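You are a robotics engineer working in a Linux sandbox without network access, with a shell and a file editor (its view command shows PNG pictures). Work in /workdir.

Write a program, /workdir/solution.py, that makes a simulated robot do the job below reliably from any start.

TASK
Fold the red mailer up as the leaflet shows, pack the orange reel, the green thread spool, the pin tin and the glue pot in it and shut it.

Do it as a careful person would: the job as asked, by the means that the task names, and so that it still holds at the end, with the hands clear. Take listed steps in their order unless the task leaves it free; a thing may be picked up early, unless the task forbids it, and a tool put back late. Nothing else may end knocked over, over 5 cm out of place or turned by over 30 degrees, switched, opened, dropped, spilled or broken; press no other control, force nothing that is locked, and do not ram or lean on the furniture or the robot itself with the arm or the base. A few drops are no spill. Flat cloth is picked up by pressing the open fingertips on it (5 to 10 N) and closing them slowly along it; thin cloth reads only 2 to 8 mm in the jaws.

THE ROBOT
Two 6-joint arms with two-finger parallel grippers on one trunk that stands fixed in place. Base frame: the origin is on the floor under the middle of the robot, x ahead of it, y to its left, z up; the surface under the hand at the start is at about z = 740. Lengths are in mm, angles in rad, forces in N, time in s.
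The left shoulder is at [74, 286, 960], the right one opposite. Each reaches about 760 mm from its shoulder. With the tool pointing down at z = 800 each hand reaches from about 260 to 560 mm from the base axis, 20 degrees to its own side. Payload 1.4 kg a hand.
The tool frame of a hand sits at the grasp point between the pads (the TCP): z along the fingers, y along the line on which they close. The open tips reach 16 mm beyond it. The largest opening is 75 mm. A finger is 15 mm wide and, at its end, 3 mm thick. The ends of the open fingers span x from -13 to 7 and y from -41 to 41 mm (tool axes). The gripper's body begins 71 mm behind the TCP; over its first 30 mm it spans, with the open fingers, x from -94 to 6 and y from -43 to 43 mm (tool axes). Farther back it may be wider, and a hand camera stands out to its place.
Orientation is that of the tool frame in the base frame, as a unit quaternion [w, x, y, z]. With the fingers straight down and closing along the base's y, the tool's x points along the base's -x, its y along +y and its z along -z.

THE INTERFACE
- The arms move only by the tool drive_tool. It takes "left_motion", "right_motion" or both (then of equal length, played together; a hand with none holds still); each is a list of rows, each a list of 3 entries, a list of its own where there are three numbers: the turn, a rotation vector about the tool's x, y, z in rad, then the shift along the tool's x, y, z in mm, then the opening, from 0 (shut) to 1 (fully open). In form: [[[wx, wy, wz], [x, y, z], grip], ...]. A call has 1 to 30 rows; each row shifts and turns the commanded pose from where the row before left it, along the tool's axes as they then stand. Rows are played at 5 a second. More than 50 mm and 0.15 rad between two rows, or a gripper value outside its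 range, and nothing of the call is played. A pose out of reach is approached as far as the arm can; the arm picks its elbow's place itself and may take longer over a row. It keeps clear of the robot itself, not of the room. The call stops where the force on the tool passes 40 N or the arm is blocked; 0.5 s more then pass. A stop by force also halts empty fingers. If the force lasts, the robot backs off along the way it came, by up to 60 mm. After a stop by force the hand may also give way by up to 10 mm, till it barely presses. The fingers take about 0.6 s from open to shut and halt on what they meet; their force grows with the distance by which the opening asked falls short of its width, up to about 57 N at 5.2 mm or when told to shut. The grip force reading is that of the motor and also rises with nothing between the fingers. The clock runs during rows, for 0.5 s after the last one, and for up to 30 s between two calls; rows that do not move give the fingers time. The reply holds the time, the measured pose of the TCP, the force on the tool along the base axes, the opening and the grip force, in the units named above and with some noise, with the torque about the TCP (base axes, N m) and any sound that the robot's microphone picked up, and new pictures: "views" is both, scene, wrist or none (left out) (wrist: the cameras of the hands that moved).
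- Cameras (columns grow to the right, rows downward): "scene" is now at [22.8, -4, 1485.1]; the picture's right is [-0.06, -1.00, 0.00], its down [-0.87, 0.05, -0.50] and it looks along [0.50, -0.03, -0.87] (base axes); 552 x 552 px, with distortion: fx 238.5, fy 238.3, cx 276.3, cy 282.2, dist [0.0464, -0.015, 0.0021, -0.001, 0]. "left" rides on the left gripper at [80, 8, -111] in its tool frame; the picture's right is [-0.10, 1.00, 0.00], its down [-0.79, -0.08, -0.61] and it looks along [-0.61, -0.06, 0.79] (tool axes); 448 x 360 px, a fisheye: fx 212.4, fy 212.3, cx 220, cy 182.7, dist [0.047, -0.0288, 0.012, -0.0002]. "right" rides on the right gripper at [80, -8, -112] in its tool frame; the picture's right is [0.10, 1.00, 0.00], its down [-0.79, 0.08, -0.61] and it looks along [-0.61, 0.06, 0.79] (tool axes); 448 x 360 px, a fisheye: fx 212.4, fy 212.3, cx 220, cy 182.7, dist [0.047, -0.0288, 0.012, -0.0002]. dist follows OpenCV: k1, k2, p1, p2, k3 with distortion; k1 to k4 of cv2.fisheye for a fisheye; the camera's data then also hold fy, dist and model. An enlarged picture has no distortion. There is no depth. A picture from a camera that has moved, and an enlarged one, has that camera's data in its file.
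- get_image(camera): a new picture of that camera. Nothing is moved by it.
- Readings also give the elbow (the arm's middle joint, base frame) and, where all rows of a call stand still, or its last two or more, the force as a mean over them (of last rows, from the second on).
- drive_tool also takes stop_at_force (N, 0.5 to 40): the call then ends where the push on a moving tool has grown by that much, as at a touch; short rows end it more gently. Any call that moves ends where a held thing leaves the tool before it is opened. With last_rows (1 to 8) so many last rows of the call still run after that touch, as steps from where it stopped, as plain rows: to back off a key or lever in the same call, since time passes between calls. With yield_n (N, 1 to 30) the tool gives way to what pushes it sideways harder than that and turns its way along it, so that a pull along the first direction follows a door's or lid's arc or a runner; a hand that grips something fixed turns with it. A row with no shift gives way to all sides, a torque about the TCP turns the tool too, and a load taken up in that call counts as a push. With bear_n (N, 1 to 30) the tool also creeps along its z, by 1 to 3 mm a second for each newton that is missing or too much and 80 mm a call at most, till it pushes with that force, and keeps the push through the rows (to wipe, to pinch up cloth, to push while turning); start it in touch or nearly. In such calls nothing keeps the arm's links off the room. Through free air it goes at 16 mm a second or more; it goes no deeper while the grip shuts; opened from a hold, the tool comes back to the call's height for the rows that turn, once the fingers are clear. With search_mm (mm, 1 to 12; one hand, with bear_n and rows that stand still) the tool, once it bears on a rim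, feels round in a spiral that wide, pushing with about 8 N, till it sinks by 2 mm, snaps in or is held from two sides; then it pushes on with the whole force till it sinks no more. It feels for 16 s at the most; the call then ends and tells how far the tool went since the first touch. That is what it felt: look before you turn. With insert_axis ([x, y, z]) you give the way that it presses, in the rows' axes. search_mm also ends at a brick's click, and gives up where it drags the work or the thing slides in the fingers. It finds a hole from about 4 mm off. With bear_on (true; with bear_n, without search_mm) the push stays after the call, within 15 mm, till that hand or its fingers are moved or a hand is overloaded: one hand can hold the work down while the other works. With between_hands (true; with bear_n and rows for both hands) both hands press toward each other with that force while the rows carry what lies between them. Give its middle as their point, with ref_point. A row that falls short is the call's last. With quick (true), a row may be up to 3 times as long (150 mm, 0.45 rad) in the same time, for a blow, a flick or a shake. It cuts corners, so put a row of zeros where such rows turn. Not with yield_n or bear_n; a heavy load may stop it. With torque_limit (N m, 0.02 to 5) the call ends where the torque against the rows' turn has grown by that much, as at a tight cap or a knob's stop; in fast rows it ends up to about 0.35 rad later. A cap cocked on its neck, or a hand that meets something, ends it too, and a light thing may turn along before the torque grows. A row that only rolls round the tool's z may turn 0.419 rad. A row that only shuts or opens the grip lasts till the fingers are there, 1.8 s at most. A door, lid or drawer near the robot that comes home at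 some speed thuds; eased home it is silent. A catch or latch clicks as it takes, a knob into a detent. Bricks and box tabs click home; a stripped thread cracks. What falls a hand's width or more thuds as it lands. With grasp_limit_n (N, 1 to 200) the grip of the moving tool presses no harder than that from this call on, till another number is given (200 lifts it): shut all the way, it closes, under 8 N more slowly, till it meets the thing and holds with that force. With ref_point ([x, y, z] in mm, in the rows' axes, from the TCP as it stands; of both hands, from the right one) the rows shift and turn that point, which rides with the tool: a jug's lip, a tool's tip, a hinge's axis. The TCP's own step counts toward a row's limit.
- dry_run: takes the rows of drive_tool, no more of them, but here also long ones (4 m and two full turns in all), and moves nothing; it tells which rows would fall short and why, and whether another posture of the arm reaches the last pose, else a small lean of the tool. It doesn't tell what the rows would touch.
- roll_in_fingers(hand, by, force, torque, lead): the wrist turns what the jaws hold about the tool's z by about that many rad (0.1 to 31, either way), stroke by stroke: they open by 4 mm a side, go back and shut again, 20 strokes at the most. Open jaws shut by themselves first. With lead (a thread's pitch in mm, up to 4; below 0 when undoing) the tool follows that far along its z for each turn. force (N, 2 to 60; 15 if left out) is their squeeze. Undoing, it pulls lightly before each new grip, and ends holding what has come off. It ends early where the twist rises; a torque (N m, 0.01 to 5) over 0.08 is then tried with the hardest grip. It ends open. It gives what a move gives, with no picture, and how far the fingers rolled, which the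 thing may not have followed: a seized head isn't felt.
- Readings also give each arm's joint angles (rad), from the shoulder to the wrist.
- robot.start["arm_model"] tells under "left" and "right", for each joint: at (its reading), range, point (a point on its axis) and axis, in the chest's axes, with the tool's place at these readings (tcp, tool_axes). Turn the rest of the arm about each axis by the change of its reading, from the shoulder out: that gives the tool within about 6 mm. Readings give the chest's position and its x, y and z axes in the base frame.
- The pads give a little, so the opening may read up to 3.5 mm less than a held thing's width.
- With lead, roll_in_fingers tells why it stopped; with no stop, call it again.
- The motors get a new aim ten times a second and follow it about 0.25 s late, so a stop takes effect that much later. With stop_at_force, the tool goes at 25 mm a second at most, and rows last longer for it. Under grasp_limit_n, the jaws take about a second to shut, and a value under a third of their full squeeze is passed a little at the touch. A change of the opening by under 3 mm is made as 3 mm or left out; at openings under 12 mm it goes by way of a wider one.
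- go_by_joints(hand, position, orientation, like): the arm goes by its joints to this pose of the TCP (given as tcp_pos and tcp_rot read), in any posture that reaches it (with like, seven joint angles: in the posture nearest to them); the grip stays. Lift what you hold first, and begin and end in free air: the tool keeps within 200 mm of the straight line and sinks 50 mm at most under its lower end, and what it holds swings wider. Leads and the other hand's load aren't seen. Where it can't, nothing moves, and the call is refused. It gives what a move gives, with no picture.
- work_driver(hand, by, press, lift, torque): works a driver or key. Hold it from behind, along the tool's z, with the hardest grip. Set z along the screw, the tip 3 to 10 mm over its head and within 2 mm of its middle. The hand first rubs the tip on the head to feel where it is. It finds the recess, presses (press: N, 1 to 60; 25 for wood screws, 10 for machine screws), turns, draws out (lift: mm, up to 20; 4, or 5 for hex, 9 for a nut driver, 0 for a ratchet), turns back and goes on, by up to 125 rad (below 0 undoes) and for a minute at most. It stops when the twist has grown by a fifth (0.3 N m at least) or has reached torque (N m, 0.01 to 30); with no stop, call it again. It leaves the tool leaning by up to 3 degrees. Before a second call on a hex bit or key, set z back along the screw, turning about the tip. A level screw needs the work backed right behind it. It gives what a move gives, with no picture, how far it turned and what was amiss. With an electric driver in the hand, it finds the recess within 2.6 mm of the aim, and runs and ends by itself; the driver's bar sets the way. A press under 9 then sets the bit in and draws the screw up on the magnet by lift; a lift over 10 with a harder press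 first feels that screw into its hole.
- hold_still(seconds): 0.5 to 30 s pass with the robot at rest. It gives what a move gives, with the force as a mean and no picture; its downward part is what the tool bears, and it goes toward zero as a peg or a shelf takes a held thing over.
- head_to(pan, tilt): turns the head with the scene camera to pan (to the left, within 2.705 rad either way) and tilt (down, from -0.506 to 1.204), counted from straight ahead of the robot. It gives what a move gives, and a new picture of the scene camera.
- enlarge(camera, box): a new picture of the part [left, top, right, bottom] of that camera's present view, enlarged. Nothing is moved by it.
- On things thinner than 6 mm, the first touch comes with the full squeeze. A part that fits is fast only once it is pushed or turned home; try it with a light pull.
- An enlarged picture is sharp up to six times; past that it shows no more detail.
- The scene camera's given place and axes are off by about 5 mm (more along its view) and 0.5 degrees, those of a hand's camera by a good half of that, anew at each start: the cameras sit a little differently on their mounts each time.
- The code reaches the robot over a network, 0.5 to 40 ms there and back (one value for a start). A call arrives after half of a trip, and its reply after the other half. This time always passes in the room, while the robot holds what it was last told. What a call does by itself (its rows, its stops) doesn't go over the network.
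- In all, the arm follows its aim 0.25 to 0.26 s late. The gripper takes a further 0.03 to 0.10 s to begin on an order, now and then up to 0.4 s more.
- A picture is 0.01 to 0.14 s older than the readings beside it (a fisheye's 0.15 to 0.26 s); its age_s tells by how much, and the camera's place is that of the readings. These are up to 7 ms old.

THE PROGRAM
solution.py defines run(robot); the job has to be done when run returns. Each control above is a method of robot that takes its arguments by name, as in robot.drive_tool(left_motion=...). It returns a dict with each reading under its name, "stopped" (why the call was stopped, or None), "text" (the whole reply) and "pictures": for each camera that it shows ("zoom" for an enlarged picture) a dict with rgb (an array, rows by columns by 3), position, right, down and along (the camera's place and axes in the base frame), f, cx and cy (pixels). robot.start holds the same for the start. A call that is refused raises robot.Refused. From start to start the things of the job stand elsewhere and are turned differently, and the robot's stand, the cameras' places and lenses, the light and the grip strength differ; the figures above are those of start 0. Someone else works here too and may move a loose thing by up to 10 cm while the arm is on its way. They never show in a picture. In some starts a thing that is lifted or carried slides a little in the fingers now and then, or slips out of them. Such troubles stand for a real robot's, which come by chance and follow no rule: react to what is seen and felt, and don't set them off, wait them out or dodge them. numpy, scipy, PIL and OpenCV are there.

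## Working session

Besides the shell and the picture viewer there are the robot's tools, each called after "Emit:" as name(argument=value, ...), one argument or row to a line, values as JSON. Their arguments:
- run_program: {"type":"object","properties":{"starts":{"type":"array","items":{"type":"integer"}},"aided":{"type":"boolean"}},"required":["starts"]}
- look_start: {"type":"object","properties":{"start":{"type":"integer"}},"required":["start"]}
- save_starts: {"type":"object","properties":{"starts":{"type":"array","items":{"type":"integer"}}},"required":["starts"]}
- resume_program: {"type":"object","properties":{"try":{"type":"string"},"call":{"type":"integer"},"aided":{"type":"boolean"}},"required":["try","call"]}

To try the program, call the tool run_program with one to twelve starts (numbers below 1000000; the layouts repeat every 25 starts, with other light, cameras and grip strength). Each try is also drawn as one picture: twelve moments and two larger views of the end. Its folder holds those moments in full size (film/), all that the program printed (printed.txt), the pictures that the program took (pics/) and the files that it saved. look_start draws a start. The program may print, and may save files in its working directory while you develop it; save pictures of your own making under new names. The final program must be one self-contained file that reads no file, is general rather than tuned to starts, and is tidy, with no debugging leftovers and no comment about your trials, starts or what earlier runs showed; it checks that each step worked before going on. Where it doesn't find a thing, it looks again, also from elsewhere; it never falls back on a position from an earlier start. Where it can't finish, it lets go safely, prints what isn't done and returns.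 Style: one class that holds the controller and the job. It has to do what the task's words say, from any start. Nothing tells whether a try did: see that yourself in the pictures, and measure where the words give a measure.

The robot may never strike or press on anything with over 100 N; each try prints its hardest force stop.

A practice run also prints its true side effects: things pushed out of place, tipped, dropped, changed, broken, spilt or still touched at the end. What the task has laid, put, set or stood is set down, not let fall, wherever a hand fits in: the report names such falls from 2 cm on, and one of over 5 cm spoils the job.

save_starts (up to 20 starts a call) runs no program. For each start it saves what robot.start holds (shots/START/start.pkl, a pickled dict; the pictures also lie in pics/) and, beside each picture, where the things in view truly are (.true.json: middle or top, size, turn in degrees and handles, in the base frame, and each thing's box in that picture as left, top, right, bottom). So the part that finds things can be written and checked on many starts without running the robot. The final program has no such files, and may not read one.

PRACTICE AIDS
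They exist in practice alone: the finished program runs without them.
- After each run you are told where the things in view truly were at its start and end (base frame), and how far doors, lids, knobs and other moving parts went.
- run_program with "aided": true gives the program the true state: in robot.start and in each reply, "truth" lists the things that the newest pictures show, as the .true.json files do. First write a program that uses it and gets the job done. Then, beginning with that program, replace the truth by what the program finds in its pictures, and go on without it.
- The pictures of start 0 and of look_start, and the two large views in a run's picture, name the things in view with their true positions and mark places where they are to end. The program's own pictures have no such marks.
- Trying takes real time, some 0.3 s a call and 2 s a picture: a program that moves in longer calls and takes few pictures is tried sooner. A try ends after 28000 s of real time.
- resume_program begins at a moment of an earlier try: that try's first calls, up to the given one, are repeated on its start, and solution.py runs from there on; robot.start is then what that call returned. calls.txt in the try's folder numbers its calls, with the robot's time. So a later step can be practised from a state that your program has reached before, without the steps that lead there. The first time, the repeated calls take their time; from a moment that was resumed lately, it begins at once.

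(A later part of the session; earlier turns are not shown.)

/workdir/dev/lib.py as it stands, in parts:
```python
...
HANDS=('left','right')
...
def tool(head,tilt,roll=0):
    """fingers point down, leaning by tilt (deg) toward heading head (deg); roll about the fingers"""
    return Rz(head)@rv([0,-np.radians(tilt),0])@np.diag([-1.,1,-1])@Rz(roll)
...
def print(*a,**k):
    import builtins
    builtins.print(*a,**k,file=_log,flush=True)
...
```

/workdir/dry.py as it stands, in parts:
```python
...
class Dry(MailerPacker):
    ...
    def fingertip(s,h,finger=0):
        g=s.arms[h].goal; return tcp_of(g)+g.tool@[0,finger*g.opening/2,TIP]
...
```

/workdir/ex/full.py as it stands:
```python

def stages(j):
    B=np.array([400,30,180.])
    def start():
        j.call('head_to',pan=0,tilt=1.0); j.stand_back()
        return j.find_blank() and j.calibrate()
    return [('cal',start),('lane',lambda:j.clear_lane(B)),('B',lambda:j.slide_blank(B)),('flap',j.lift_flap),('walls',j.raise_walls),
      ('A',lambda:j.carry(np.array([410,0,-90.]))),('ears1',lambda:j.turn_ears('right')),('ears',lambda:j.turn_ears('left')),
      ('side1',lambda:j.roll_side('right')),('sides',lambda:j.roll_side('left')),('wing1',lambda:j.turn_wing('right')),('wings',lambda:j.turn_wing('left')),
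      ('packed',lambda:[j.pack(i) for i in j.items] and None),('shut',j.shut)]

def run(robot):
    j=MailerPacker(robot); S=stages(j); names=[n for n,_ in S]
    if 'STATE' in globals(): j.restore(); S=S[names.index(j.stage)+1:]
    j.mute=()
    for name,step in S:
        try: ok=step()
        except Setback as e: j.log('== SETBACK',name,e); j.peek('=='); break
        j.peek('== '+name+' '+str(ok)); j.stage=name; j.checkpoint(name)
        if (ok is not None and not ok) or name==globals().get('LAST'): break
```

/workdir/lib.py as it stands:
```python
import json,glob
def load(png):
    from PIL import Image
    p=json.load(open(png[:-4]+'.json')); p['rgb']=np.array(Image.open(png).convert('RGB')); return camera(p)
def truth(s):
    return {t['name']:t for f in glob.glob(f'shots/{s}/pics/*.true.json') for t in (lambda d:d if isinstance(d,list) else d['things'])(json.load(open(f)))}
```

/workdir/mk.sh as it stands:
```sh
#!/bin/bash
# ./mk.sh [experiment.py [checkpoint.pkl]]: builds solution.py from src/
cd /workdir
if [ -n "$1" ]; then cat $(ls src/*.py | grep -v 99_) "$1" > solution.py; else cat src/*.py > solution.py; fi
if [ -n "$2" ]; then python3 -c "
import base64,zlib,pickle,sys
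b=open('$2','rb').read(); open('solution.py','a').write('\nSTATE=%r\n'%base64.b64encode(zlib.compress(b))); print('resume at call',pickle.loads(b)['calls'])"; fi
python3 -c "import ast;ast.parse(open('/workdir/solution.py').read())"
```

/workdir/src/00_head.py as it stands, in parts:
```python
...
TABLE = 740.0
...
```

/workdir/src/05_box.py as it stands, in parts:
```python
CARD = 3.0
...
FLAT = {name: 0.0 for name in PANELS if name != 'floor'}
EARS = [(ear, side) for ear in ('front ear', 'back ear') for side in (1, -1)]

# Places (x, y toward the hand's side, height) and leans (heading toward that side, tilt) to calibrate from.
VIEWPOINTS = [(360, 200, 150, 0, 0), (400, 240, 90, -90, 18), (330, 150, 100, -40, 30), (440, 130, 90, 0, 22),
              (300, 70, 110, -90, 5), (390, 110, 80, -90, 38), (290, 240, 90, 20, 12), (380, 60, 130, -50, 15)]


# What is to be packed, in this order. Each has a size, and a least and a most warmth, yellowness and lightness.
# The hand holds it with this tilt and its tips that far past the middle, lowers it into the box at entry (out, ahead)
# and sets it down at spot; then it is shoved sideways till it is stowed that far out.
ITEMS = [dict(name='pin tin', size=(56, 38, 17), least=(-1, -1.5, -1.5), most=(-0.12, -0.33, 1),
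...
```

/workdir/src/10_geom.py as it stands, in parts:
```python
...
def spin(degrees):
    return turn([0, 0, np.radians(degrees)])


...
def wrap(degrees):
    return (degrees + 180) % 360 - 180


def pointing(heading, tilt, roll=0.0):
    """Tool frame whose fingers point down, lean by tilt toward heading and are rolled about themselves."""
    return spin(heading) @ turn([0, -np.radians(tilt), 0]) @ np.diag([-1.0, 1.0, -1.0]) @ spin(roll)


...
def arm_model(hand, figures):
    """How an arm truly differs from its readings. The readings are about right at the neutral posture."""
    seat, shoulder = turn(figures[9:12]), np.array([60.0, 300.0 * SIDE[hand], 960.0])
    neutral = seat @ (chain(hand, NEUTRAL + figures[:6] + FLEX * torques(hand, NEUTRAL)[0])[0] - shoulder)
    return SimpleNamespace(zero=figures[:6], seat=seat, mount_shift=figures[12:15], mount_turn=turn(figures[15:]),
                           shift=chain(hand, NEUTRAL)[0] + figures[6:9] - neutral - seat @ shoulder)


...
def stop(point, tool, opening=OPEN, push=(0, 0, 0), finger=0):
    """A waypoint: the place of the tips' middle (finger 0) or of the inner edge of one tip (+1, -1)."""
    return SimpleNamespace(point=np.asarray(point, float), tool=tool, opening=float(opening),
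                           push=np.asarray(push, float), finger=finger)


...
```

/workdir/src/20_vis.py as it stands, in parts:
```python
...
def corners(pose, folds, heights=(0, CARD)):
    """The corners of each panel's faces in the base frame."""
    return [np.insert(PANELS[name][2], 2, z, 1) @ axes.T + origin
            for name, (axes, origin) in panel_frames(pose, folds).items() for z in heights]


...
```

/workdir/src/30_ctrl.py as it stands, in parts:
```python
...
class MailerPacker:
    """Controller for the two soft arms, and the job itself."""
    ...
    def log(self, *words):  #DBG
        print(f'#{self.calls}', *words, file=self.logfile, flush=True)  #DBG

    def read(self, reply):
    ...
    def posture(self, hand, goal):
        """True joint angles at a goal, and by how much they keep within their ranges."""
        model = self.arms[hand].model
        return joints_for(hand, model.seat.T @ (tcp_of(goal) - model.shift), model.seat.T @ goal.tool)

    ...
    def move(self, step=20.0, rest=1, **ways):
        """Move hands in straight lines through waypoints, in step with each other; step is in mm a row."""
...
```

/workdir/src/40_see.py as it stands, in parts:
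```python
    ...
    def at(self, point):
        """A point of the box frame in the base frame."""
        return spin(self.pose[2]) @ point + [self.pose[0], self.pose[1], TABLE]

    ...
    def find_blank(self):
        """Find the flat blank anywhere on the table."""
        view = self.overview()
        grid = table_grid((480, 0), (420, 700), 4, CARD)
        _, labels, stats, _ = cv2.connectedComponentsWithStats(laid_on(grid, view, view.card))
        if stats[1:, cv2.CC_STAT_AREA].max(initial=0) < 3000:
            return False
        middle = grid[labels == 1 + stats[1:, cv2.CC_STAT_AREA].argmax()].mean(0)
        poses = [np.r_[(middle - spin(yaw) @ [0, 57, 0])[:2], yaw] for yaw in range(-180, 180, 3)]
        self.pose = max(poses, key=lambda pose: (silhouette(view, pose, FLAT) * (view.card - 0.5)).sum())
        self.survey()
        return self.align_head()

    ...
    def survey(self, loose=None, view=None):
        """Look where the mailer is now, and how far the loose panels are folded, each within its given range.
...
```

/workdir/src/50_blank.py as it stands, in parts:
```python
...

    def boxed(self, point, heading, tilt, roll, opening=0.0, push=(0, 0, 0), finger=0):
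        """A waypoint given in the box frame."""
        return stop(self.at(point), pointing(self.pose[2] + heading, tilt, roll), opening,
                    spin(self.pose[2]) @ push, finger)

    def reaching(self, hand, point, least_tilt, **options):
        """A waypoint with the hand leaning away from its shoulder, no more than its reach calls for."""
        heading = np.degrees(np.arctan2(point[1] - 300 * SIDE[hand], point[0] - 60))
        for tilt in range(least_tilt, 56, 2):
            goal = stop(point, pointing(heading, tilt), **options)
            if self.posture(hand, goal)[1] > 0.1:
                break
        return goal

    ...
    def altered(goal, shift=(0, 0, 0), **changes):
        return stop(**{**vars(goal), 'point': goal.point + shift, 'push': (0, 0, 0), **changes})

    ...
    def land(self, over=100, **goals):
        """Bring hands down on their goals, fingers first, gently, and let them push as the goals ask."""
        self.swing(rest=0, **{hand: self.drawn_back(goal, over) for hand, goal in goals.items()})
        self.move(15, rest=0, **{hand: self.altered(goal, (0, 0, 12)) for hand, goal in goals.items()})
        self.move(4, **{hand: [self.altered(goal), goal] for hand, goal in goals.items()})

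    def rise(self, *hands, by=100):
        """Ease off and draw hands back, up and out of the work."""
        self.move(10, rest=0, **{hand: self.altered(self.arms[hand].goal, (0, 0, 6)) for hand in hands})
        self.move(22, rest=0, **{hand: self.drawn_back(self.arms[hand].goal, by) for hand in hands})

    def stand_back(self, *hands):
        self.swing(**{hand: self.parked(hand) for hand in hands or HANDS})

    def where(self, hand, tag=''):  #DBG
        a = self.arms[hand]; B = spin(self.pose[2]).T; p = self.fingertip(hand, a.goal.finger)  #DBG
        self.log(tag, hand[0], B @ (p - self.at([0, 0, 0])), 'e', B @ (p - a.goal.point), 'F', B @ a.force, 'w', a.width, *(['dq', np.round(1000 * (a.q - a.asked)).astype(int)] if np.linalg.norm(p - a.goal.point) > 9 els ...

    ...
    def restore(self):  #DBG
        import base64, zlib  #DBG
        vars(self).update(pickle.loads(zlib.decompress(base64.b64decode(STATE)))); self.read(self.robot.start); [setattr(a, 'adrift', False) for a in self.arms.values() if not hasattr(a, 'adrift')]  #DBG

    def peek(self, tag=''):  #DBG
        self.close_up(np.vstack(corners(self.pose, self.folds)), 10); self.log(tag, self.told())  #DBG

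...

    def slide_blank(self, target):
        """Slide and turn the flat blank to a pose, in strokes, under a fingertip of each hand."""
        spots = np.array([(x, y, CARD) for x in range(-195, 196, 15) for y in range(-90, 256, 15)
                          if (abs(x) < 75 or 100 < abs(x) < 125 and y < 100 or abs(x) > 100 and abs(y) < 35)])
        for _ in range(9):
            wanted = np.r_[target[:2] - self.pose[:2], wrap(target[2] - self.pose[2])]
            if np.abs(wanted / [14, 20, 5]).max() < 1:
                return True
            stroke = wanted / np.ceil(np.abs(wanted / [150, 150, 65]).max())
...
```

```bash
cd /workdir && cat src/70_items* src/80_shut*; cat S.sh L.sh; ls runs | tail -20
```

```text
    # ---------------------------------------------------------------- finding, picking up and setting aside the items

    def map_table(self):
        """Note where the table has room to set a thing down, and where its near edge is."""
        view = self.overview()
        grid = table_grid((480, 0), (400, 750), 5)
        top = laid_on(grid, view, view.table | view.card)
        top = cv2.morphologyEx(top, cv2.MORPH_CLOSE, cv2.getStructuringElement(cv2.MORPH_ELLIPSE, (19, 19)))
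        self.room = grid[5 * cv2.distanceTransform(top, cv2.DIST_L2, 5) > 50]
        self.table_edge = np.median(self.room[:, 0][np.unique(self.room[:, 1], return_index=True)[1]]) - 50
        self.log('table edge', self.table_edge, 'y', self.room[:, 1].min(), self.room[:, 1].max())  #DBG

    def spot(self, item, view, middle, half, least=0.5):
        """Note an item's place if the view shows it in this area."""
        score, place, yaw = spot_item(view, item, middle, half, max(half) / 200 + 0.4)
        t = self.truth.get(item.name)  #DBG
        self.log('spot', item.name, round(score, 2), place if t is None or place is None else (place[:2], 'err', (place - t['centre'])[:2], (yaw - t['yaw'] + 90) % 180 - 90 if item.size[0] > item.size[1] else ''))  #DBG
        if score > least:
            item.place, item.yaw = place, yaw
            item.hand = item.hand or ('left' if place[1] > self.pose[1] else 'right')
        return score > least

    def find_item(self, item):
        """Look for an item from the head: where it last was, then all over the table."""
        side = SIDE[item.hand] if item.hand else 1
        areas = [((500, y * side), (320, 240)) for y in (330, -330, 0, 620, -620)]
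        for middle, half in areas if item.place is None else [(item.place[:2], (130, 130))] + areas:
            view = self.close_up(table_grid(middle, half, 20).reshape(-1, 3), 5)
            if self.spot(item, view, middle, half):
                return
        raise Setback(f'the {item.name} is not to be seen')

    @staticmethod
    def at_item(place, grip, opening=OPEN, up=0.0):
        """The waypoint of a grip on an item that stands at this place."""
        return stop(spin(grip.heading) @ [grip.past, 0, 0] + [*place[:2], TABLE + 8 + up],
                    pointing(grip.heading, grip.tilt), opening)

    def ease_of(self, item, place, grip):
        """How well a grip at a place suits the arm and keeps clear of the other things; below 0 it won't do."""
        goal = self.at_item(place, grip)
        margin = min(self.posture(item.hand, pose)[1] for pose in (goal, self.drawn_back(goal, 60)))
        parts = goal.point + np.array([[0, 42, -5], [0, -42, -5], [86, 0, -135]]) @ goal.tool.T
        things = [(other.place, other.size[0] / 2, other.size[2]) for other in self.items
                  if other is not item and other.place is not None]
        things.append((self.at([0, 0, 0]), 105, 0.7 * self.folds['front']))
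        gaps = [np.hypot(np.maximum(np.linalg.norm((parts - centre)[:, :2], axis=1) - radius, 0),
                         np.maximum(parts[:, 2] - TABLE - height, 0)) - [6, 6, 24] for centre, radius, height in things]
        return min(100 * margin - 4, np.min(gaps[:-1] if self.folds['front'] < 45 else gaps, initial=25))

    def grips_on(self, item, packing):
        """The grips on an item that will do, best first. To be packed it needs a given one."""
        oblong = item.size[0] > item.size[1]
        turns = range(90, 450, 180 if packing else 90) if oblong else range(0, 360, 15)
        outward = np.degrees(np.arctan2(item.place[1] - 300 * SIDE[item.hand], item.place[0] - 60))
        grips = [SimpleNamespace(heading=wrap(item.yaw + turned), turned=turned, tilt=tilt,
                                 past=item.past if packing else 4, width=item.size[turned % 180 != 90])
                 for turned in turns for tilt in ([item.tilt] if packing else (5, 15, 24, 30, 35, 40, 44))]
        for grip in grips:
            grip.ease = self.ease_of(item, item.place, grip)
        return sorted((grip for grip in grips if grip.ease > 0),
                      key=lambda grip: abs(grip.tilt - 28) / 4 + abs(wrap(grip.heading - outward)) / 12 - grip.ease)

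    def draw_in(self, item):
        """Drag an item that is out of reach of a grip nearer, under shut fingertips."""
        inward = ([60, 300 * SIDE[item.hand], 0] - item.place) * [1, 1, 0]
        inward /= np.linalg.norm(inward)
        top = item.place + 11 * inward + [0, 0, item.size[2] / 2]
        start = self.reaching(item.hand, top, 30, opening=0, push=(0, 0, -5))
        self.land(**{item.hand: start})
        self.where(item.hand, 'drag')  #DBG
        self.move(6, **{item.hand: [self.altered(start, by * inward, push=3 * inward + start.push) for by in (10, 110)]})
        self.where(item.hand, 'drag')  #DBG
        self.rise(item.hand)
        self.stand_back(item.hand)

    def pick(self, item, grip):
        """Close in on an item, check from the hand that it is still there, and take it."""
        hand = item.hand
        self.swing(rest=0, **{hand: self.drawn_back(self.at_item(item.place, grip, up=50), 60)})
        self.move(rest=2, **{hand: self.drawn_back(self.at_item(item.place, grip), 35)})
        score, place, _ = spot_item(self.hand_view(hand), item, item.place[:2], (70, 70), 1)
        self.log('hand sees', round(score, 2), place is not None and spin(grip.heading).T @ (place - item.place))  #DBG
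        if score < 0.4 or np.abs(spin(grip.heading).T @ (place - item.place) / [20, 11, 1]).max() > 1:
            raise Setback(f'the {item.name} is no longer where it was')
        self.follow(hand, [self.at_item(item.place, grip, up=up) for up in (26, 10, 0)], 8)
        self.where(hand, 'pick')  #DBG
        self.grip(hand, 0)
        self.log('width', self.arms[hand].width, self.reply[hand + '_gripper_force'])  #DBG
        if abs(self.arms[hand].width - grip.width + 1) > 7:
            raise Setback(f'the grip missed the {item.name}')
        self.load = item
        self.move(10, rest=0, **{hand: self.at_item(item.place, grip, 0, 36)})

    def let_go(self, hand, by=8):
        """Open the jaws round what they have set down, once it is sure that they still hold it."""
        item, self.load = self.load, None
        self.where(hand, 'set ' + str(self.truth.get(item.name, {}).get('centre')))  #DBG
        if self.arms[hand].width < min(item.size) - 6:
            raise Setback(f'the {item.name} has slipped out of the fingers')
        self.grip(hand, min(self.arms[hand].width + by + 2, OPEN))

    def set_aside(self, item, lane):
        """Put an item down outside the lane (least and most y) in which the mailer is folded, ready to be packed."""
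        hand, side = item.hand, SIDE[item.hand]
        edge = lane[side > 0] + side * item.size[0] / 2
        for _ in range(7):
            try:
                self.find_item(item)
                if side * (item.place[1] - edge) > -12 and any(grip.ease > 8 for grip in self.grips_on(item, True)):
                    return
                grips = self.grips_on(item, False)
                if not grips:
                    self.draw_in(item)
                    continue
                grip = grips[0]
                spots = self.room[(side * (self.room[:, 1] - edge) > 0) & (self.room[:, 0] > 380)]
                for other in self.items:
                    if other is not item:
                        spots = spots[np.linalg.norm((spots - other.place)[:, :2], axis=1) > 105]
                place = min(spots, key=lambda spot: np.hypot(spot[0] - 410, 2 * (spot[1] - edge)))
                headings = range(-120, 121, 10)
                facing = -side * 0 + (grip.turned - 90)
                down = max((SimpleNamespace(**{**vars(grip), 'heading': heading}) for heading in headings),
                           key=lambda down: min(self.ease_of(item, place, down), 12)
                           - abs(wrap(2 * (down.heading - facing))) / (8 if item.size[0] > item.size[1] else 80))
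                self.log('aside', item.name, vars(grip), place, down.heading)  #DBG
                self.pick(item, grip)
                self.move(25, rest=0, **{hand: self.at_item(place, down, 0, 36)})
                self.move(6, **{hand: self.at_item(place, down, 0)})
                item.place = place + [0, 0, item.size[2] / 2]
                self.let_go(hand, 30)
            except Setback as setback:
                self.log('setback', setback)  #DBG
                self.load = None
                self.grip(hand, OPEN)
            self.rise(hand, by=60)
            self.stand_back(hand)
        raise Setback(f'the {item.name} could not be set aside')

    def clear_lane(self, target):
        """Move the items out of the way of the blank on its way to a pose, and of the hands that fold it."""
        self.map_table()
        way = np.r_[target[:2] - self.pose[:2], wrap(target[2] - self.pose[2])]
        swept = np.vstack([face for share in np.linspace(0, 1, 12) for face in corners(self.pose + share * way, FLAT)])
        lane = min(-380, swept[:, 1].min() - 30), max(330, swept[:, 1].max() + 30)
        self.log('lane', lane)  #DBG
        for item in self.items:
            self.find_item(item)
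        for item in sorted(self.items, key=lambda item: -abs(item.place[1])):
            self.set_aside(item, lane)

    # ---------------------------------------------------------------- packing

    def in_box(self, item, out, ahead, up=0.0, opening=0.0):
        return self.beside(item.hand, out, CARD + 8 + up, item.tilt, opening, ahead=ahead, roll=0, veer=90)

    def gate(self, item, out, opening=0.0):
        """Waypoints from beside the box to over its front wall, in front of the wings."""
        return [self.in_box(item, 190, -40, 36, opening), self.in_box(item, 160, -40, 78, opening),
                self.in_box(item, out, -40, 78, opening)]

    def lower_in(self, item, out, ahead, up=0.0, opening=0.0):
        """Waypoints from over the front wall down into the box."""
        return [self.in_box(item, out, max(ahead - 34, item.past + item.size[1] / 2 - 47), 66, opening),
                self.in_box(item, out, ahead, up, opening)]

    def leave_box(self, item, out, ahead):
        hand, opening = item.hand, self.arms[item.hand].goal.opening
        self.move(12, rest=0, **{hand: self.lower_in(item, out, ahead, 0, opening)[0]})
        self.move(rest=0, **{hand: self.gate(item, out, opening)[:0:-1]})
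        self.stand_back(hand)

    def inside(self, item):
        """Where an item is (out, ahead) from the box's middle."""
        ahead, left, _ = spin((self.pose[2] + 45) % 90 - 45).T @ (item.place - self.at([0, 0, 0]))
        return SIDE[item.hand] * left, ahead

    def set_in(self, item):
        """Take an item from the table and set it down in the box."""
        hand, (out, ahead) = item.hand, np.add(item.entry, [0, item.past])
        grip = self.grips_on(item, True)[0]
        self.log('pack', item.name, vars(grip))  #DBG
        self.pick(item, grip)
        self.move(25, **{hand: self.gate(item, out)[0]})
        self.survey()
        self.move(20, rest=0, **{hand: self.gate(item, out)[1:]})
        self.move(8, rest=0, **{hand: self.lower_in(item, out, ahead, 5)})
        self.where(hand, 'entry' + self.told())  #DBG
        out, ahead = np.add(item.spot, [0, item.past])
        self.move(5, **{hand: [self.in_box(item, out, ahead, 5), self.in_box(item, out, ahead, -1)]})
        self.peek()  #DBG
        item.place = self.in_box(item, *item.spot).point
        self.let_go(hand)
        self.leave_box(item, out, ahead)

    def shove(self, item):
        """Push an item sideways over the box's floor to where it is stowed."""
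        hand, (out, ahead) = item.hand, self.inside(item)
        way, ahead = np.sign(item.stowed - out), np.clip(ahead, -16, 24) + 5
        reach = item.size[0] / 2 + 0.2 * item.size[2]
        start, end = out - way * (reach + 9), item.stowed - way * reach
        self.swing(rest=0, **{hand: self.gate(item, start)[1]})
        self.move(rest=0, **{hand: self.gate(item, start)[2]})
        self.move(10, rest=0, **{hand: self.lower_in(item, start, ahead)})
        self.follow(hand, [self.in_box(item, out, ahead) for out in np.linspace(start, end, 3)], 4)
        self.where(hand, 'shoved' + self.told()); self.peek()  #DBG
        self.move(6, rest=0, **{hand: self.in_box(item, end - 6 * way, ahead)})
        self.leave_box(item, end - 6 * way, ahead)

    def pack(self, item):
        """Get an item to its place in the box."""
        for _ in range(4):
            self.survey()
            if not self.spot(item, self.view, self.pose[:2], (60, 95), 0.2):
                self.find_item(item)
                self.set_in(item)
            elif abs(self.inside(item)[0] - item.stowed) > 7:
                self.shove(item)
            else:
                return

    # ---------------------------------------------------------------- shutting

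    def on_cover(self, panel, lid, flap, distance):
        """A point (ahead, up) of the lid's or the flap's outer face, that far past their crease; its inward normal."""
        axes, origin = panel_frames([0, 0, 0], {**self.folds, 'back': 90, 'lid': lid, 'flap': flap})[panel]
        return (axes @ [0, 225.2 + distance, -2] + origin - [0, 0, TABLE])[1:], axes[1:, 2]

    def at_cover(self, point, tilt, opening, push, finger=-1, out=0):
        """A waypoint for the right hand's lower (-1) or upper (1) fingertip, coming from the front."""
        return self.beside('right', out, point[1], tilt, opening, finger, ahead=point[0], roll=-90, veer=62,
                           forward=push[0], lift=push[1])

    def backstop(self, out=0, ahead=64, force=0.0):
        """A waypoint for the left hand behind the back wall."""
        return self.beside('left', out, 40, 57 - out / 8, ahead=ahead, veer=-10, forward=-force)

    def tuck_flap(self):
        """Fold the flap and swing the lid down with one fingertip, till the flap is in behind the front wall."""
        def on_edge(lid, flap, press=0.0, off=0.0):
            tilt = 80 - max(lid, ajar)
            cos, sin = np.cos(np.radians(tilt + 3)), np.sin(np.radians(tilt + 3))
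            point = self.on_cover('flap', max(lid, ajar), flap, 52.8)[0] + [13 * sin - off * cos, 13 * cos + off * sin - 1.6]
            return self.at_cover(point, tilt, 62, [press * cos, -press * sin])

        def on_face(lid, flap, opening=62, drive=0.0):
            point, normal = self.on_cover('flap', max(lid, ajar), flap, 37)
            return self.at_cover(point, 81 - 1.04 * max(lid, ajar), opening,
                                 (3.8 + drive / 3) * normal + drive * normal[::-1] * [1, -1])

        def astride(lid, flap):
            (lower, inward), (upper, down) = self.on_cover('flap', lid, flap, 37), self.on_cover('lid', lid, flap, -22)
            level, rise = (upper - lower) * [1.13, 1]
            return self.at_cover(lower, np.degrees(np.arctan2(rise, level)), np.hypot(level, rise),
                                 4.6 * inward + 2.6 * down)

        self.swing(rest=0, left=self.backstop(90, 90))
        self.move(rest=0, left=self.backstop(0, 85))
        self.follow('left', [self.backstop(0, ahead) for ahead in (72, 67, 64)])
        self.where('left', 'stop' + self.told())  #DBG
        ajar, flap = min(self.folds['lid'] + self.folds['back'] - 90, 46), self.folds['flap']
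        self.swing(rest=0, right=self.aside('right', on_edge(ajar, flap, off=40)))
        self.move(rest=0, right=on_edge(ajar, flap, off=40))
        self.follow('right', [on_edge(ajar, flap, off=14), on_edge(ajar, flap, off=8)])
        self.move(4, right=[on_edge(ajar, flap + 2, 2)] + [on_edge(lid, fold, 3.5) for lid, fold in
                                                           ((0, 42), (1, 58), (3, 76)) if fold > flap + 5])
        self.where('right', 'edge' + self.told())  #DBG
        lead, shift = np.zeros(3), np.zeros(3)
        for goal in ([on_face(lid, 82) for lid in (10, 22, 34)]
                     + [on_face(43, 86), on_face(44, 100, 56, 0.8), on_face(44, 114, 47, 1.6)]
                     + [astride(51, 115), astride(58, 114), astride(64, 112), astride(71, 108)]):
            force = max(0, goal.push[0] - 1.2)
            self.move(5, right=self.altered(goal, lead + shift, push=goal.push), left=self.backstop(force=force))
            shift = np.maximum(self.fingertip('left') - self.backstop().point, 0) * [1, 0, 0]
            lead = np.clip(lead + 0.5 * (goal.point + shift - self.fingertip('right', goal.finger)), -12, 12)
            self.where('right', f'{goal.opening:.0f}' + self.told())  #DBG
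        self.peek()  #DBG

    def press_lid(self):
        """Swing the lower finger clear of the front wall and press the lid home under the upper one."""
        def on_lid(lid, press):
            point, normal = self.on_cover('lid', lid, 90, -22)
            return self.at_cover(point, 36, 64, press * normal, 1, -12)

        self.move(4, right=on_lid(72, 3), left=self.altered(self.arms['left'].goal, (4, 0, 0)))
        self.where('right', self.told())  #DBG
        self.move(3, right=[on_lid(80, 3.5), on_lid(88, 4), on_lid(90, 9)])
        self.where('right', self.told())  #DBG
        self.move(4, rest=0, right=[on_lid(90, 0), self.altered(on_lid(90, 0), (-5, 0, 25))])
        self.move(15, rest=0, right=self.altered(on_lid(90, 0), (-10, -200, 90)),
                  left=[self.backstop(0, 85), self.backstop(110, 90)])
        self.stand_back()

    def view_lid(self):
        """Look from the side how far the lid and its flap are folded."""
        self.survey()
        pose = self.pose
        self.swing(rest=2, right=self.beside('right', 160, 95, 45, OPEN, ahead=45, veer=0))
        self.survey({'lid': 50, 'flap': 45}, self.hand_view('right'))
        self.pose = pose
        self.stand_back('right')

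    def shut(self):
        self.survey({'lid': 10, 'flap': 20})
        self.tuck_flap()
        self.press_lid()
        self.folds.update(lid=90, flap=90)
        self.view_lid()
#!/bin/bash
# ./S.sh [run prefix] [pattern] [width]: stage summary
p=${1:-$(ls /workdir/runs | sort | tail -1 | cut -c1-3)}
for r in /workdir/runs/$p*; do echo "=== $(basename $r)"; grep -E "${2:-^#[0-9]+ (==|!!|setback)}" $r/log.txt | sed 's/  */ /g; s/\[ /[/g; s/\.0\([],}) ]\)/\1/g; s/np.float64//g; s/array//g; s/ true//' | cut -c1-${3:-200}; cat $r/printed.txt | tail -8; done
#!/bin/bash
# ./L.sh [run prefix] [width]: log of the last (or the given) runs
p=${1:-$(ls /workdir/runs | sort | tail -1 | cut -c1-3)}
for r in /workdir/runs/$p*; do echo "== $(basename $r)"; cat $r/log.txt | sed 's/  */ /g; s/\[ /[/g; s/\.0\([],}) ]\)/\1/g; s/np.float64//g' | cut -c1-${2:-260}; cat $r/printed.txt | tail -12; done
055_start24
056_start24
057_start24
058_start24
059_start24
060_start24
061_start24
062_start1
062_start10
062_start12
063_start24
064_start24
065_start24
066_start24
067_start1
067_start10
067_start17
067_start3
068_start17
069_start17
```

```bash
cd /workdir && cat > ex/p1.py <<'EOF'

def run(robot):
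    j=MailerPacker(robot); j.restore()
    j.peek('start'); j.log(j.pose)
    sign=1
    for tilt,roll,opening in ((0,0,0),(0,0,30),(-10,0,0),(10,0,0),(30,0,0),(6,90,0),(20,0,60)):
        c=j.at([0,57,CARD]); hand='right'
        heading=np.degrees(np.arctan2(c[1]+300,c[0]-60))
        def g(dy,drag): return stop(c+[0,dy,0],pointing(heading,tilt,roll),opening,(0,drag,-7))
        j.log('margin',j.posture(hand,g(0,0))[1])
        j.land(**{hand:g(0,0)})
        j.peek('landed'); p0=j.fingertip(hand); m0=np.array(j.truth['red mailer']['centre'])
        j.move(8,**{hand:[g(3*sign,3*sign),g(80*sign,3*sign)]})
        j.peek('moved'); p1=j.fingertip(hand); m1=np.array(j.truth['red mailer']['centre'])
        j.log('RESULT',tilt,roll,opening,'finger',p1-p0,'card',m1-m0)
        j.rise(hand); j.stand_back(hand); j.survey(); sign=-sign
EOF
./mk.sh ex/p1.py runs/067_start17/ck_lane.pkl
cat > t.py <<'EOF'
import numpy as np, json, glob
from lib import *
for s in range(25):
    T=truth(s)
    T=T if isinstance(T,dict) else {t['name']:t for t in T}
    out=[]
    for n in ('pin tin','orange reel','glue pot','green thread spool'):
        c=T[n]['centre']; r=np.hypot(c[0]-60,abs(c[1])-300)
        out.append(f"{n[:4]} {c[0]:.0f},{c[1]:.0f} r{r:.0f}"+(f" y{T[n]['yaw']:.0f}" if n=='pin tin' else ''))
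    m=T['red mailer']
    print(s,' | '.join(out),'| M',m['centre'][:2],m['yaw'])
EOF
python3 t.py
```

```text
resume at call 105
0 pin  441,-368 r387 y-40 | oran 391,200 r346 | glue 523,-369 r468 | gree 435,292 r375 | M [451.0, -97.0] -70.0
1 pin  357,-501 r359 y108 | oran 315,-1 r393 | glue 519,-448 r482 | gree 376,106 r371 | M [479.0, -229.0] -32.0
2 pin  363,-286 r303 y83 | oran 267,203 r229 | glue 577,-236 r521 | gree 379,257 r322 | M [475.0, -39.0] 80.0
3 pin  254,-371 r207 y-78 | oran 268,217 r224 | glue 365,-428 r331 | gree 360,155 r333 | M [475.0, -125.0] 100.0
4 pin  320,-359 r267 y100 | oran 388,238 r334 | glue 427,-370 r374 | gree 548,208 r497 | M [422.0, -47.0] -74.0
5 pin  379,-299 r319 y17 | oran 574,230 r519 | glue 532,-209 r481 | gree 436,372 r383 | M [426.0, 31.0] -86.0
6 pin  341,-292 r281 y142 | oran 315,293 r255 | glue 575,-150 r536 | gree 551,243 r494 | M [417.0, 49.0] -95.0
7 pin  527,-379 r474 y38 | oran 454,232 r400 | glue 637,-408 r587 | gree 350,134 r334 | M [485.0, -96.0] -94.0
8 pin  590,-193 r541 y52 | oran 599,316 r539 | glue 357,-196 r315 | gree 366,457 r344 | M [436.0, 107.0] -90.0
9 pin  463,-319 r403 y98 | oran 495,340 r437 | glue 240,-205 r204 | gree 360,349 r304 | M [422.0, 54.0] -94.0
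10 pin  764,-145 r721 y-47 | oran 419,251 r362 | glue 511,-327 r452 | gree 546,239 r490 | M [476.0, 43.0] 158.0
11 pin  489,-415 r444 y164 | oran 459,253 r402 | glue 708,-226 r652 | gree 539,73 r530 | M [396.0, -145.0] -81.0
12 pin  464,-344 r406 y-51 | oran 407,182 r367 | glue 314,-416 r279 | gree 369,300 r309 | M [373.0, -74.0] 115.0
13 pin  312,-332 r254 y51 | oran 446,334 r387 | glue 457,-304 r397 | gree 328,351 r273 | M [337.0, -34.0] -105.0
14 pin  556,-287 r496 y-102 | oran 506,219 r453 | glue 337,-383 r289 | gree 349,288 r289 | M [386.0, -66.0] -84.0
15 pin  585,-143 r548 y-105 | oran 306,387 r261 | glue 262,-189 r230 | gree 444,341 r386 | M [435.0, 49.0] -92.0
16 pin  534,-257 r476 y-82 | oran 296,398 r256 | glue 448,-187 r404 | gree 435,336 r377 | M [407.0, 78.0] -111.0
17 pin  576,-361 r520 y-97 | oran 600,36 r601 | glue 476,-450 r442 | gree 654,167 r609 | M [452.0, -166.0] -95.0
18 pin  413,-429 r376 y74 | oran 488,201 r439 | glue 701,-281 r641 | gree 523,111 r500 | M [498.0, -161.0] 66.0
19 pin  408,-482 r393 y101 | oran 380,207 r333 | glue 608,-337 r549 | gree 501,142 r468 | M [475.0, -85.0] 148.0
20 pin  404,-301 r344 y-32 | oran 313,358 r260 | glue 549,-244 r492 | gree 298,229 r248 | M [521.0, 46.0] 146.0
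21 pin  640,-233 r584 y-152 | oran 348,242 r294 | glue 577,-407 r528 | gree 626,182 r578 | M [395.0, 3.0] -121.0
22 pin  345,-474 r334 y64 | oran 453,323 r394 | glue 466,-423 r424 | gree 383,176 r346 | M [473.0, -121.0] -131.0
23 pin  453,-434 r415 y-78 | oran 340,304 r280 | glue 672,-258 r613 | gree 448,196 r402 | M [438.0, -148.0] -71.0
24 pin  342,-353 r287 y-68 | oran 335,239 r282 | glue 505,-315 r445 | gree 521,208 r470 | M [441.0, -41.0] -75.0
```

Emit:
resume_program(
  try="067_start17",
  call=105,
  aided=true,
)

```text
start 17: the program ran to its end; ended at 272 s after 71 calls; force stops 0; side effects: none; picture: runs/070_start17/film.png
truly, at the start (base frame, mm): red mailer middle [452.0, -166.0, 741.0], turned -95.0 degrees; orange reel middle [600.0, 36.0, 748.0], turned -41.0 degrees; red mailer inside top [456.0, -166.0, 743.0], turned -95.0 degrees; green thread spool middle [654.0, 167.0, 753.0], turned -153.0 degrees; pin tin middle [576.0, -361.0, 748.0], turned -97.0 degrees; glue pot middle [476.0, -450.0, 753.0], turned -54.0 degrees; red mailer right inner wall middle [437.0, -353.0, 741.0], turned to 0.0 degrees (shut 90.0, open 0.0); red mailer right front ear middle [358.0, -273.0, 741.0], turned to -0.0 degrees (shut 90.0, open 0.0); red mailer right wall top middle [439.0, -321.0, 741.0], turned to 0.0 degrees (shut 90.0, open 0.0); red mailer right outer wall middle [442.0, -288.0, 741.0], turned to -0.0 degrees (shut 90.0, open 0.0)
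truly, at the end (base frame, mm): red mailer middle [455.0, -150.0, 741.0], turned -95.0 degrees; orange reel middle [514.0, 365.0, 748.0], turned 50.0 degrees; red mailer inside top [459.0, -151.0, 743.0], turned -95.0 degrees; green thread spool middle [410.0, 343.0, 753.0], turned -67.0 degrees; pin tin middle [386.0, -503.0, 748.0], turned -87.0 degrees; glue pot middle [476.0, -450.0, 753.0], turned -54.0 degrees; red mailer right inner wall middle [440.0, -338.0, 742.0], turned to 0.0 degrees (shut 90.0, open 0.0); red mailer right wall top middle [443.0, -306.0, 742.0], turned to 0.0 degrees (shut 90.0, open 0.0); red mailer right front ear middle [362.0, -258.0, 742.0], turned to 0.0 degrees (shut 90.0, open 0.0); red mailer right outer wall middle [445.0, -273.0, 742.0], turned to 0.1 degrees (shut 90.0, open 0.0); red mailer right back ear middle [530.0, -272.0, 742.0], turned to 0.1 degrees (shut 90.0, open 0.0); red mailer front wall middle [370.0, -143.0, 742.0], turned to 0.0 degrees (shut 90.0, open 0.0)
truly, parts that move: red mailer right inner wall turns from 90 (shut) to 0 (open) degrees: 0 at the start, 0 to 0 on the way, 0 at the end; red mailer right front ear turns from 90 (shut) to 0 (open) degrees: -0 at the start, -0 to -0 on the way, 0 at the end; red mailer right wall top turns from 90 (shut) to 0 (open) degrees: 0 at the start, 0 to 0 on the way, 0 at the end; red mailer right outer wall turns from 90 (shut) to 0 (open) degrees: -0 at the start, -0 to 0.2 on the way, 0.1 at the end; red mailer right back ear turns from 90 (shut) to 0 (open) degrees: 0 at the start, 0 to 0.1 on the way, 0.1 at the end; red mailer front wall turns from 90 (shut) to 0 (open) degrees: 0 at the start, 0 to 0 on the way, 0 at the end; red mailer right lid wing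 turns from 90 (shut) to 0 (open) degrees: 0 at the start, 0 to 0.1 on the way, 0.1 at the end; red mailer back wall turns from 90 (shut) to 0 (open) degrees: -0 at the start, -0 to -0 on the way, 0 at the end
```

```bash
cd /workdir && ./S.sh 070 'RESULT|margin|!!'
```

```text
=== 070_start17
#106 margin 0.3243537483387686
#106 !! margin ['right'] -0.05
#110 !! margin ['right'] -0.09
#112 RESULT 0 0 0 finger [11.3 76.7 2.3] card [3. 49. 0.]
#112 !! margin ['right'] -0.1
#113 !! margin ['right'] -0.5
#114 !! margin ['right'] -0.09
#116 margin 0.07999736435149596
#116 !! margin ['right'] -0.3
#117 !! margin ['right'] -0.23
#122 RESULT 0 0 30 finger [5.4 -78.1 0.2] card [4. -57. 0.]
#126 margin -0.3472532784867921
#126 !! margin ['right'] -0.96
#127 !! margin ['right'] -0.86
#128 !! margin ['right'] -0.35
#130 !! margin ['right'] -0.77
#132 RESULT -10 0 0 finger [-15.6 60.9 0. ] card [-12. 42. 0.]
#132 !! margin ['right'] -0.78
#133 !! margin ['right'] -1.42
#134 !! margin ['right'] -0.09
#136 margin 0.8279526429464086
#142 RESULT 10 0 0 finger [2.7 -74.9 -0.1] card [2. -59. 0.]
#146 margin 0.910188422561995
#152 RESULT 30 0 0 finger [6.9 70.6 0.9] card [7. 52. 0.]
#156 margin 0.5835420406796921
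#162 RESULT 6 90 0 finger [1.7 -77.2 0.2] card [2. -61. 1.]
#166 margin 1.0222316720149556
#172 RESULT 20 0 60 finger [2.4 76.2 0.7] card [2. 48. 0.]
```

```bash
cd /workdir && python3 - <<'EOF'
import re
p='src/05_box.py'; s=open(p).read()
s=s.replace("""EARS = [(ear, side) for ear in ('front ear', 'back ear') for side in (1, -1)]
""","""EARS = [(ear, side) for ear in ('front ear', 'back ear') for side in (1, -1)]
MIDDLE = np.array([0.0, 57.0, 0.0])

# Notches in the flat blank's outline: where a fingertip sits, and from where it gets there. Two that face each other
# make a cage, in which the blank has to follow the fingertips.
EAR_ROOT, THUMB_CUT = [(-148, -63, 0), (-162, -77, 0)], [(0, -110, 0), (0, -128, 0)]
WING_ROOT, FLAP_ROOT = [(105, 120, 0), (130, 126, 0)], [(82, 225, 0), (95, 241, 0)]
CAGES = [np.array(pair[::order]) * [side, 1, 1] for side in (1, -1) for order in (1, -1) for pair in (
    (EAR_ROOT, np.negative(EAR_ROOT)), (EAR_ROOT, WING_ROOT), (EAR_ROOT, FLAP_ROOT), (THUMB_CUT, WING_ROOT))]
""")
open(p,'w').write(s)
p='src/10_geom.py'; s=open(p).read()
s+='''

def on_table(pose, points):
    """Points of the box frame in the base frame, for a pose (x, y, yaw) of the mailer."""
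    return np.asarray(points) @ spin(pose[2]).T + [pose[0], pose[1], TABLE]


def slide_way(pose, target):
    """Poses, in small steps, that take the flat blank to a target, turning it about its middle."""
    first, last, turned = on_table(pose, MIDDLE), on_table(target, MIDDLE), wrap(target[2] - pose[2])
    shares = np.linspace(0, 1, 2 + int(max(np.linalg.norm(last - first) / 25, abs(turned) / 8)))
    return [np.r_[(first + share * (last - first) - spin(yaw) @ MIDDLE)[:2], yaw]
            for share, yaw in zip(shares, pose[2] + shares * turned)]
'''
open(p,'w').write(s)
p='src/40_see.py'; s=open(p).read()
s=s.replace("return spin(self.pose[2]) @ point + [self.pose[0], self.pose[1], TABLE]","return on_table(self.pose, point)")
s=s.replace("spin(yaw) @ [0, 57, 0]","spin(yaw) @ MIDDLE")
open(p,'w').write(s)
p='src/70_items.py'; s=open(p).read()
s=s.replace("""        way = np.r_[target[:2] - self.pose[:2], wrap(target[2] - self.pose[2])]
        swept = np.vstack([face for share in np.linspace(0, 1, 12) for face in corners(self.pose + share * way, FLAT)])
""","""        swept = np.vstack([face for pose in slide_way(self.pose, target) for face in corners(pose, FLAT)])
""")
open(p,'w').write(s)
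p='src/50_blank.py'; s=open(p).read()
i=s.index('    def boxed'); k=s.index('    def reaching')
s=s[:i]+s[k:]
i=s.index('    def slide_blank')
s=s[:i]+'''    def caging(self, cage, poses):
        """The hands' waypoints in a cage's notches, for as many of the blank's poses as suit the arms, and their ease."""
        ways, ease = {hand: [] for hand in HANDS}, 1.0
        for pose in poses:
            goals = [self.reaching(hand, on_table(pose, notch[0]), 10, opening=0) for hand, notch in zip(HANDS, cage)]
            margin = min(min(self.posture(hand, goal)[1], goal.tool[2, 2] * -1 - 0.7,
                             (goal.point[0] - max(self.table_edge, 270)) / 300) for hand, goal in zip(HANDS, goals))
            if margin < 0.1 or goals[0].point[1] - goals[1].point[1] < 165:
                break
            ease = min(ease, margin, (goals[0].point[1] - goals[1].point[1]) / 1000)
            for hand, goal in zip(HANDS, goals):
                ways[hand].append(goal)
        return ways, ease

    def slide_blank(self, target):
        """Slide and turn the flat blank to a pose, in strokes, caged between a fingertip of each hand."""
        for _ in range(7):
            if np.abs(np.r_[target[:2] - self.pose[:2], wrap(target[2] - self.pose[2])] / [14, 20, 5]).max() < 1:
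                return True
            poses = slide_way(self.pose, target)
            ways, ease, cage = max(((*self.caging(cage, poses), cage) for cage in CAGES),
                                   key=lambda plan: len(plan[0]['left']) + plan[1])
            count = len(ways['left'])
            self.log('cage', cage[:, 0, :2].tolist(), count, len(poses), ease, poses[count - 1])  #DBG
            if count < 2:
                return False
            entries, exits = {}, {}
            for hand, notch in zip(HANDS, cage):
                way, drags = ways[hand], np.gradient([goal.point for goal in ways[hand]], axis=0)
                outs = [spin(pose[2]) @ (notch[1] - notch[0]) for pose in poses[:count]]
                for goal, drag, out in zip(way, drags, outs):
                    goal.push = 2 * drag / (np.linalg.norm(drag) + 1) - 1.5 * out / np.linalg.norm(out) - [0, 0, 5]
                entries[hand] = self.altered(way[0], outs[0], push=(0, 0, -5))
                exits[hand] = self.altered(way[-1], 0.7 * outs[-1], push=(0, 0, -2))
                way.insert(0, self.altered(way[0], push=-2.5 * outs[0] / np.linalg.norm(outs[0]) - [0, 0, 5]))
            self.land(**entries)
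            self.move(5, rest=0, **{hand: way[0] for hand, way in ways.items()})
            for h in HANDS: self.where(h, 'in')  #DBG
            self.move(9, **ways)
            self.pose = poses[count - 1]
            for h in HANDS: self.where(h, 'end')  #DBG
            self.peek()  #DBG
            self.move(6, rest=0, **exits)
            self.rise(*HANDS)
            self.stand_back()
            if not (self.survey() or self.find_blank()):
                return False
        return False
'''
open(p,'w').write(s)
EOF
cat lib.py off.py | head -60
```

```text
import json,glob
def load(png):
    from PIL import Image
    p=json.load(open(png[:-4]+'.json')); p['rgb']=np.array(Image.open(png).convert('RGB')); return camera(p)
def truth(s):
    return {t['name']:t for f in glob.glob(f'shots/{s}/pics/*.true.json') for t in (lambda d:d if isinstance(d,list) else d['things'])(json.load(open(f)))}
import glob
exec(''.join(open(f).read() for f in sorted(glob.glob('/workdir/src/*.py')) if '99_' not in f))
```

```bash
cd /workdir && cat > t.py <<'EOF'
exec(open('off.py').read()); exec(open('lib.py').read())
import time
j=MailerPacker.__new__(MailerPacker); j.arms={h:SimpleNamespace(model=arm_model(h,np.zeros(18))) for h in HANDS}; j.table_edge=290
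B=np.array([400,30,180.])
for s in range(25):
    T=truth(s); m=T['red mailer']; pose=np.array([*m['centre'][:2],m['yaw']],float)
    lf=[t for n,t in T.items() if 'leaflet' in n]
    lf=lf[0] if lf else None
    out=[]; gap=1e9; minx=1e9; t0=time.time()
    for k in range(7):
        if np.abs(np.r_[B[:2]-pose[:2],wrap(B[2]-pose[2])]/[14,20,5]).max()<1: break
        poses=slide_way(pose,B)
        ways,ease,cage=max(((*j.caging(c,poses),c) for c in CAGES),key=lambda p:len(p[0]['left'])+p[1])
        n=len(ways['left']); out.append(f"{n}/{len(poses)} e{ease:.2f}")
        if n<2: out.append('STUCK'); break
        for p in poses[:n]:
            P=np.vstack(corners(p,FLAT)); minx=min(minx,P[:,0].min())
            if lf:
                L=(P-lf['centre'])@spin(lf['yaw']); d=np.maximum(np.abs(L[:,:2])-np.array(lf['size'][:2])/2,0); gap=min(gap,np.linalg.norm(d,axis=1).min())
        pose=poses[n-1]
    print(s,m['centre'][:2],m['yaw'],out,'leaflet gap',round(gap),'minx',round(minx),round(time.time()-t0,1))
print(lf)
EOF
python3 t.py
```

```text
0 [451.0, -97.0] -70.0 ['13/15 e0.14', '3/3 e0.19'] leaflet gap 1000000000 minx 177 0.1
1 [479.0, -229.0] -32.0 ['9/20 e0.14', '11/12 e0.14', '2/2 e0.21'] leaflet gap 1000000000 minx 173 0.2
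2 [475.0, -39.0] 80.0 ['10/14 e0.11', '5/5 e0.23'] leaflet gap 1000000000 minx 183 0.1
3 [475.0, -125.0] 100.0 ['8/12 e0.10', '5/5 e0.23'] leaflet gap 1000000000 minx 183 0.1
4 [422.0, -47.0] -74.0 ['13/15 e0.10', '3/3 e0.19'] leaflet gap 1000000000 minx 173 0.1
5 [426.0, 31.0] -86.0 ['11/13 e0.13', '3/3 e0.19'] leaflet gap 1000000000 minx 176 0.1
6 [417.0, 49.0] -95.0 ['11/12 e0.13', '2/2 e0.21'] leaflet gap 1000000000 minx 175 0.1
7 [485.0, -96.0] -94.0 ['10/12 e0.17', '3/3 e0.19'] leaflet gap 1000000000 minx 183 0.1
8 [436.0, 107.0] -90.0 ['11/13 e0.10', '3/3 e0.14'] leaflet gap 1000000000 minx 178 0.1
9 [422.0, 54.0] -94.0 ['11/12 e0.11', '2/2 e0.21'] leaflet gap 1000000000 minx 176 0.1
10 [476.0, 43.0] 158.0 ['4/4 e0.23'] leaflet gap 1000000000 minx 183 0.0
11 [396.0, -145.0] -81.0 ['2/14 e0.14', '12/13 e0.12', '2/2 e0.21'] leaflet gap 1000000000 minx 170 0.1
12 [373.0, -74.0] 115.0 ['4/10 e0.11', '7/7 e0.23'] leaflet gap 1000000000 minx 95 0.1
13 [337.0, -34.0] -105.0 ['0/11 e1.00', 'STUCK'] leaflet gap 1000000000 minx 1000000000 0.0
14 [386.0, -66.0] -84.0 ['1/14 e0.16', 'STUCK'] leaflet gap 1000000000 minx 1000000000 0.0
15 [435.0, 49.0] -92.0 ['11/13 e0.13', '3/3 e0.20'] leaflet gap 1000000000 minx 178 0.1
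16 [407.0, 78.0] -111.0 ['9/10 e0.18', '2/2 e0.21'] leaflet gap 1000000000 minx 176 0.1
17 [452.0, -166.0] -95.0 ['11/12 e0.16', '2/2 e0.21'] leaflet gap 1000000000 minx 180 0.1
18 [498.0, -161.0] 66.0 ['8/16 e0.12', '9/9 e0.13'] leaflet gap 1000000000 minx 183 0.1
19 [475.0, -85.0] 148.0 ['6/6 e0.18'] leaflet gap 1000000000 minx 183 0.0
20 [521.0, 46.0] 146.0 ['6/6 e0.18'] leaflet gap 1000000000 minx 183 0.1
21 [395.0, 3.0] -121.0 ['8/9 e0.19', '2/2 e0.21'] leaflet gap 1000000000 minx 174 0.1
22 [473.0, -121.0] -131.0 ['8/9 e0.13', '2/2 e0.22'] leaflet gap 1000000000 minx 183 0.1
23 [438.0, -148.0] -71.0 ['13/15 e0.11', '3/3 e0.14'] leaflet gap 1000000000 minx 175 0.1
24 [441.0, -41.0] -75.0 ['13/15 e0.13', '3/3 e0.18'] leaflet gap 52 minx 176 0.1
{'name': 'leaflet', 'centre': [750.0, 379.0, 873.0], 'size': [420.0, 193.0, 265.0], 'yaw': -99.0, 'tilt': 0, 'foot_top_z': [740.0, 1005.0], 'box': [92, 219, 296, 351]}
```

```bash
cd /workdir && python3 - <<'EOF'
p='src/05_box.py'; s=open(p).read()
s=s.replace("""    (EAR_ROOT, np.negative(EAR_ROOT)), (EAR_ROOT, WING_ROOT), (EAR_ROOT, FLAP_ROOT), (THUMB_CUT, WING_ROOT))]""",
"""    (EAR_ROOT, np.negative(EAR_ROOT)), (EAR_ROOT, WING_ROOT), (EAR_ROOT, FLAP_ROOT), (THUMB_CUT, WING_ROOT),
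    (np.multiply(WING_ROOT, [-1, 1, 1]), WING_ROOT))]""")
open(p,'w').write(s)
p='src/50_blank.py'; s=open(p).read()
s=s.replace("goal.tool[2, 2] * -1 - 0.7","-goal.tool[2, 2] - 0.7").replace("(goal.point[0] - max(self.table_edge, 270)) / 300","(goal.point[0] - self.table_edge) / 250")
open(p,'w').write(s)
EOF
python3 t.py | cut -c1-90; echo "LAST='B'" > ex/lastB.py; cat ex/full.py ex/lastB.py > ex/p1.py; ./mk.sh ex/p1.py runs/067_start17/ck_lane.pkl
```

```text
0 [451.0, -97.0] -70.0 ['13/15 e0.14', '3/3 e0.19'] leaflet gap 1000000000 minx 177 0.2
1 [479.0, -229.0] -32.0 ['9/20 e0.17', '12/12 e0.11'] leaflet gap 1000000000 minx 173 0.3
2 [475.0, -39.0] 80.0 ['11/14 e0.10', '4/4 e0.23'] leaflet gap 1000000000 minx 183 0.2
3 [475.0, -125.0] 100.0 ['8/12 e0.10', '5/5 e0.23'] leaflet gap 1000000000 minx 183 0.2
4 [422.0, -47.0] -74.0 ['13/15 e0.12', '3/3 e0.19'] leaflet gap 1000000000 minx 173 0.2
5 [426.0, 31.0] -86.0 ['11/13 e0.16', '3/3 e0.19'] leaflet gap 1000000000 minx 176 0.2
6 [417.0, 49.0] -95.0 ['12/12 e0.11'] leaflet gap 1000000000 minx 175 0.1
7 [485.0, -96.0] -94.0 ['11/12 e0.11', '2/2 e0.21'] leaflet gap 1000000000 minx 183 0.2
8 [436.0, 107.0] -90.0 ['11/13 e0.10', '3/3 e0.14'] leaflet gap 1000000000 minx 178 0.2
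9 [422.0, 54.0] -94.0 ['12/12 e0.11'] leaflet gap 1000000000 minx 176 0.1
10 [476.0, 43.0] 158.0 ['4/4 e0.23'] leaflet gap 1000000000 minx 183 0.1
11 [396.0, -145.0] -81.0 ['7/14 e0.11', '8/8 e0.11'] leaflet gap 1000000000 minx 170 0.2
12 [373.0, -74.0] 115.0 ['4/10 e0.13', '7/7 e0.23'] leaflet gap 1000000000 minx 95 0.2
13 [337.0, -34.0] -105.0 ['4/11 e0.10', '8/8 e0.11'] leaflet gap 1000000000 minx 155 0.2
14 [386.0, -66.0] -84.0 ['6/14 e0.12', '9/9 e0.11'] leaflet gap 1000000000 minx 168 0.2
15 [435.0, 49.0] -92.0 ['11/13 e0.16', '3/3 e0.20'] leaflet gap 1000000000 minx 178 0.2
16 [407.0, 78.0] -111.0 ['10/10 e0.11'] leaflet gap 1000000000 minx 176 0.1
17 [452.0, -166.0] -95.0 ['12/12 e0.11'] leaflet gap 1000000000 minx 180 0.1
18 [498.0, -161.0] 66.0 ['8/16 e0.12', '9/9 e0.13'] leaflet gap 1000000000 minx 183 0.2
19 [475.0, -85.0] 148.0 ['6/6 e0.18'] leaflet gap 1000000000 minx 183 0.1
20 [521.0, 46.0] 146.0 ['6/6 e0.18'] leaflet gap 1000000000 minx 183 0.1
21 [395.0, 3.0] -121.0 ['9/9 e0.11'] leaflet gap 1000000000 minx 174 0.1
22 [473.0, -121.0] -131.0 ['9/9 e0.11'] leaflet gap 1000000000 minx 183 0.1
23 [438.0, -148.0] -71.0 ['13/15 e0.11', '3/3 e0.14'] leaflet gap 1000000000 minx 175 0.2
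24 [441.0, -41.0] -75.0 ['13/15 e0.15', '3/3 e0.18'] leaflet gap 52 minx 176 0.2
{'name': 'leaflet', 'centre': [750.0, 379.0, 873.0], 'size': [420.0, 193.0, 265.0], 'yaw':
resume at call 105
```

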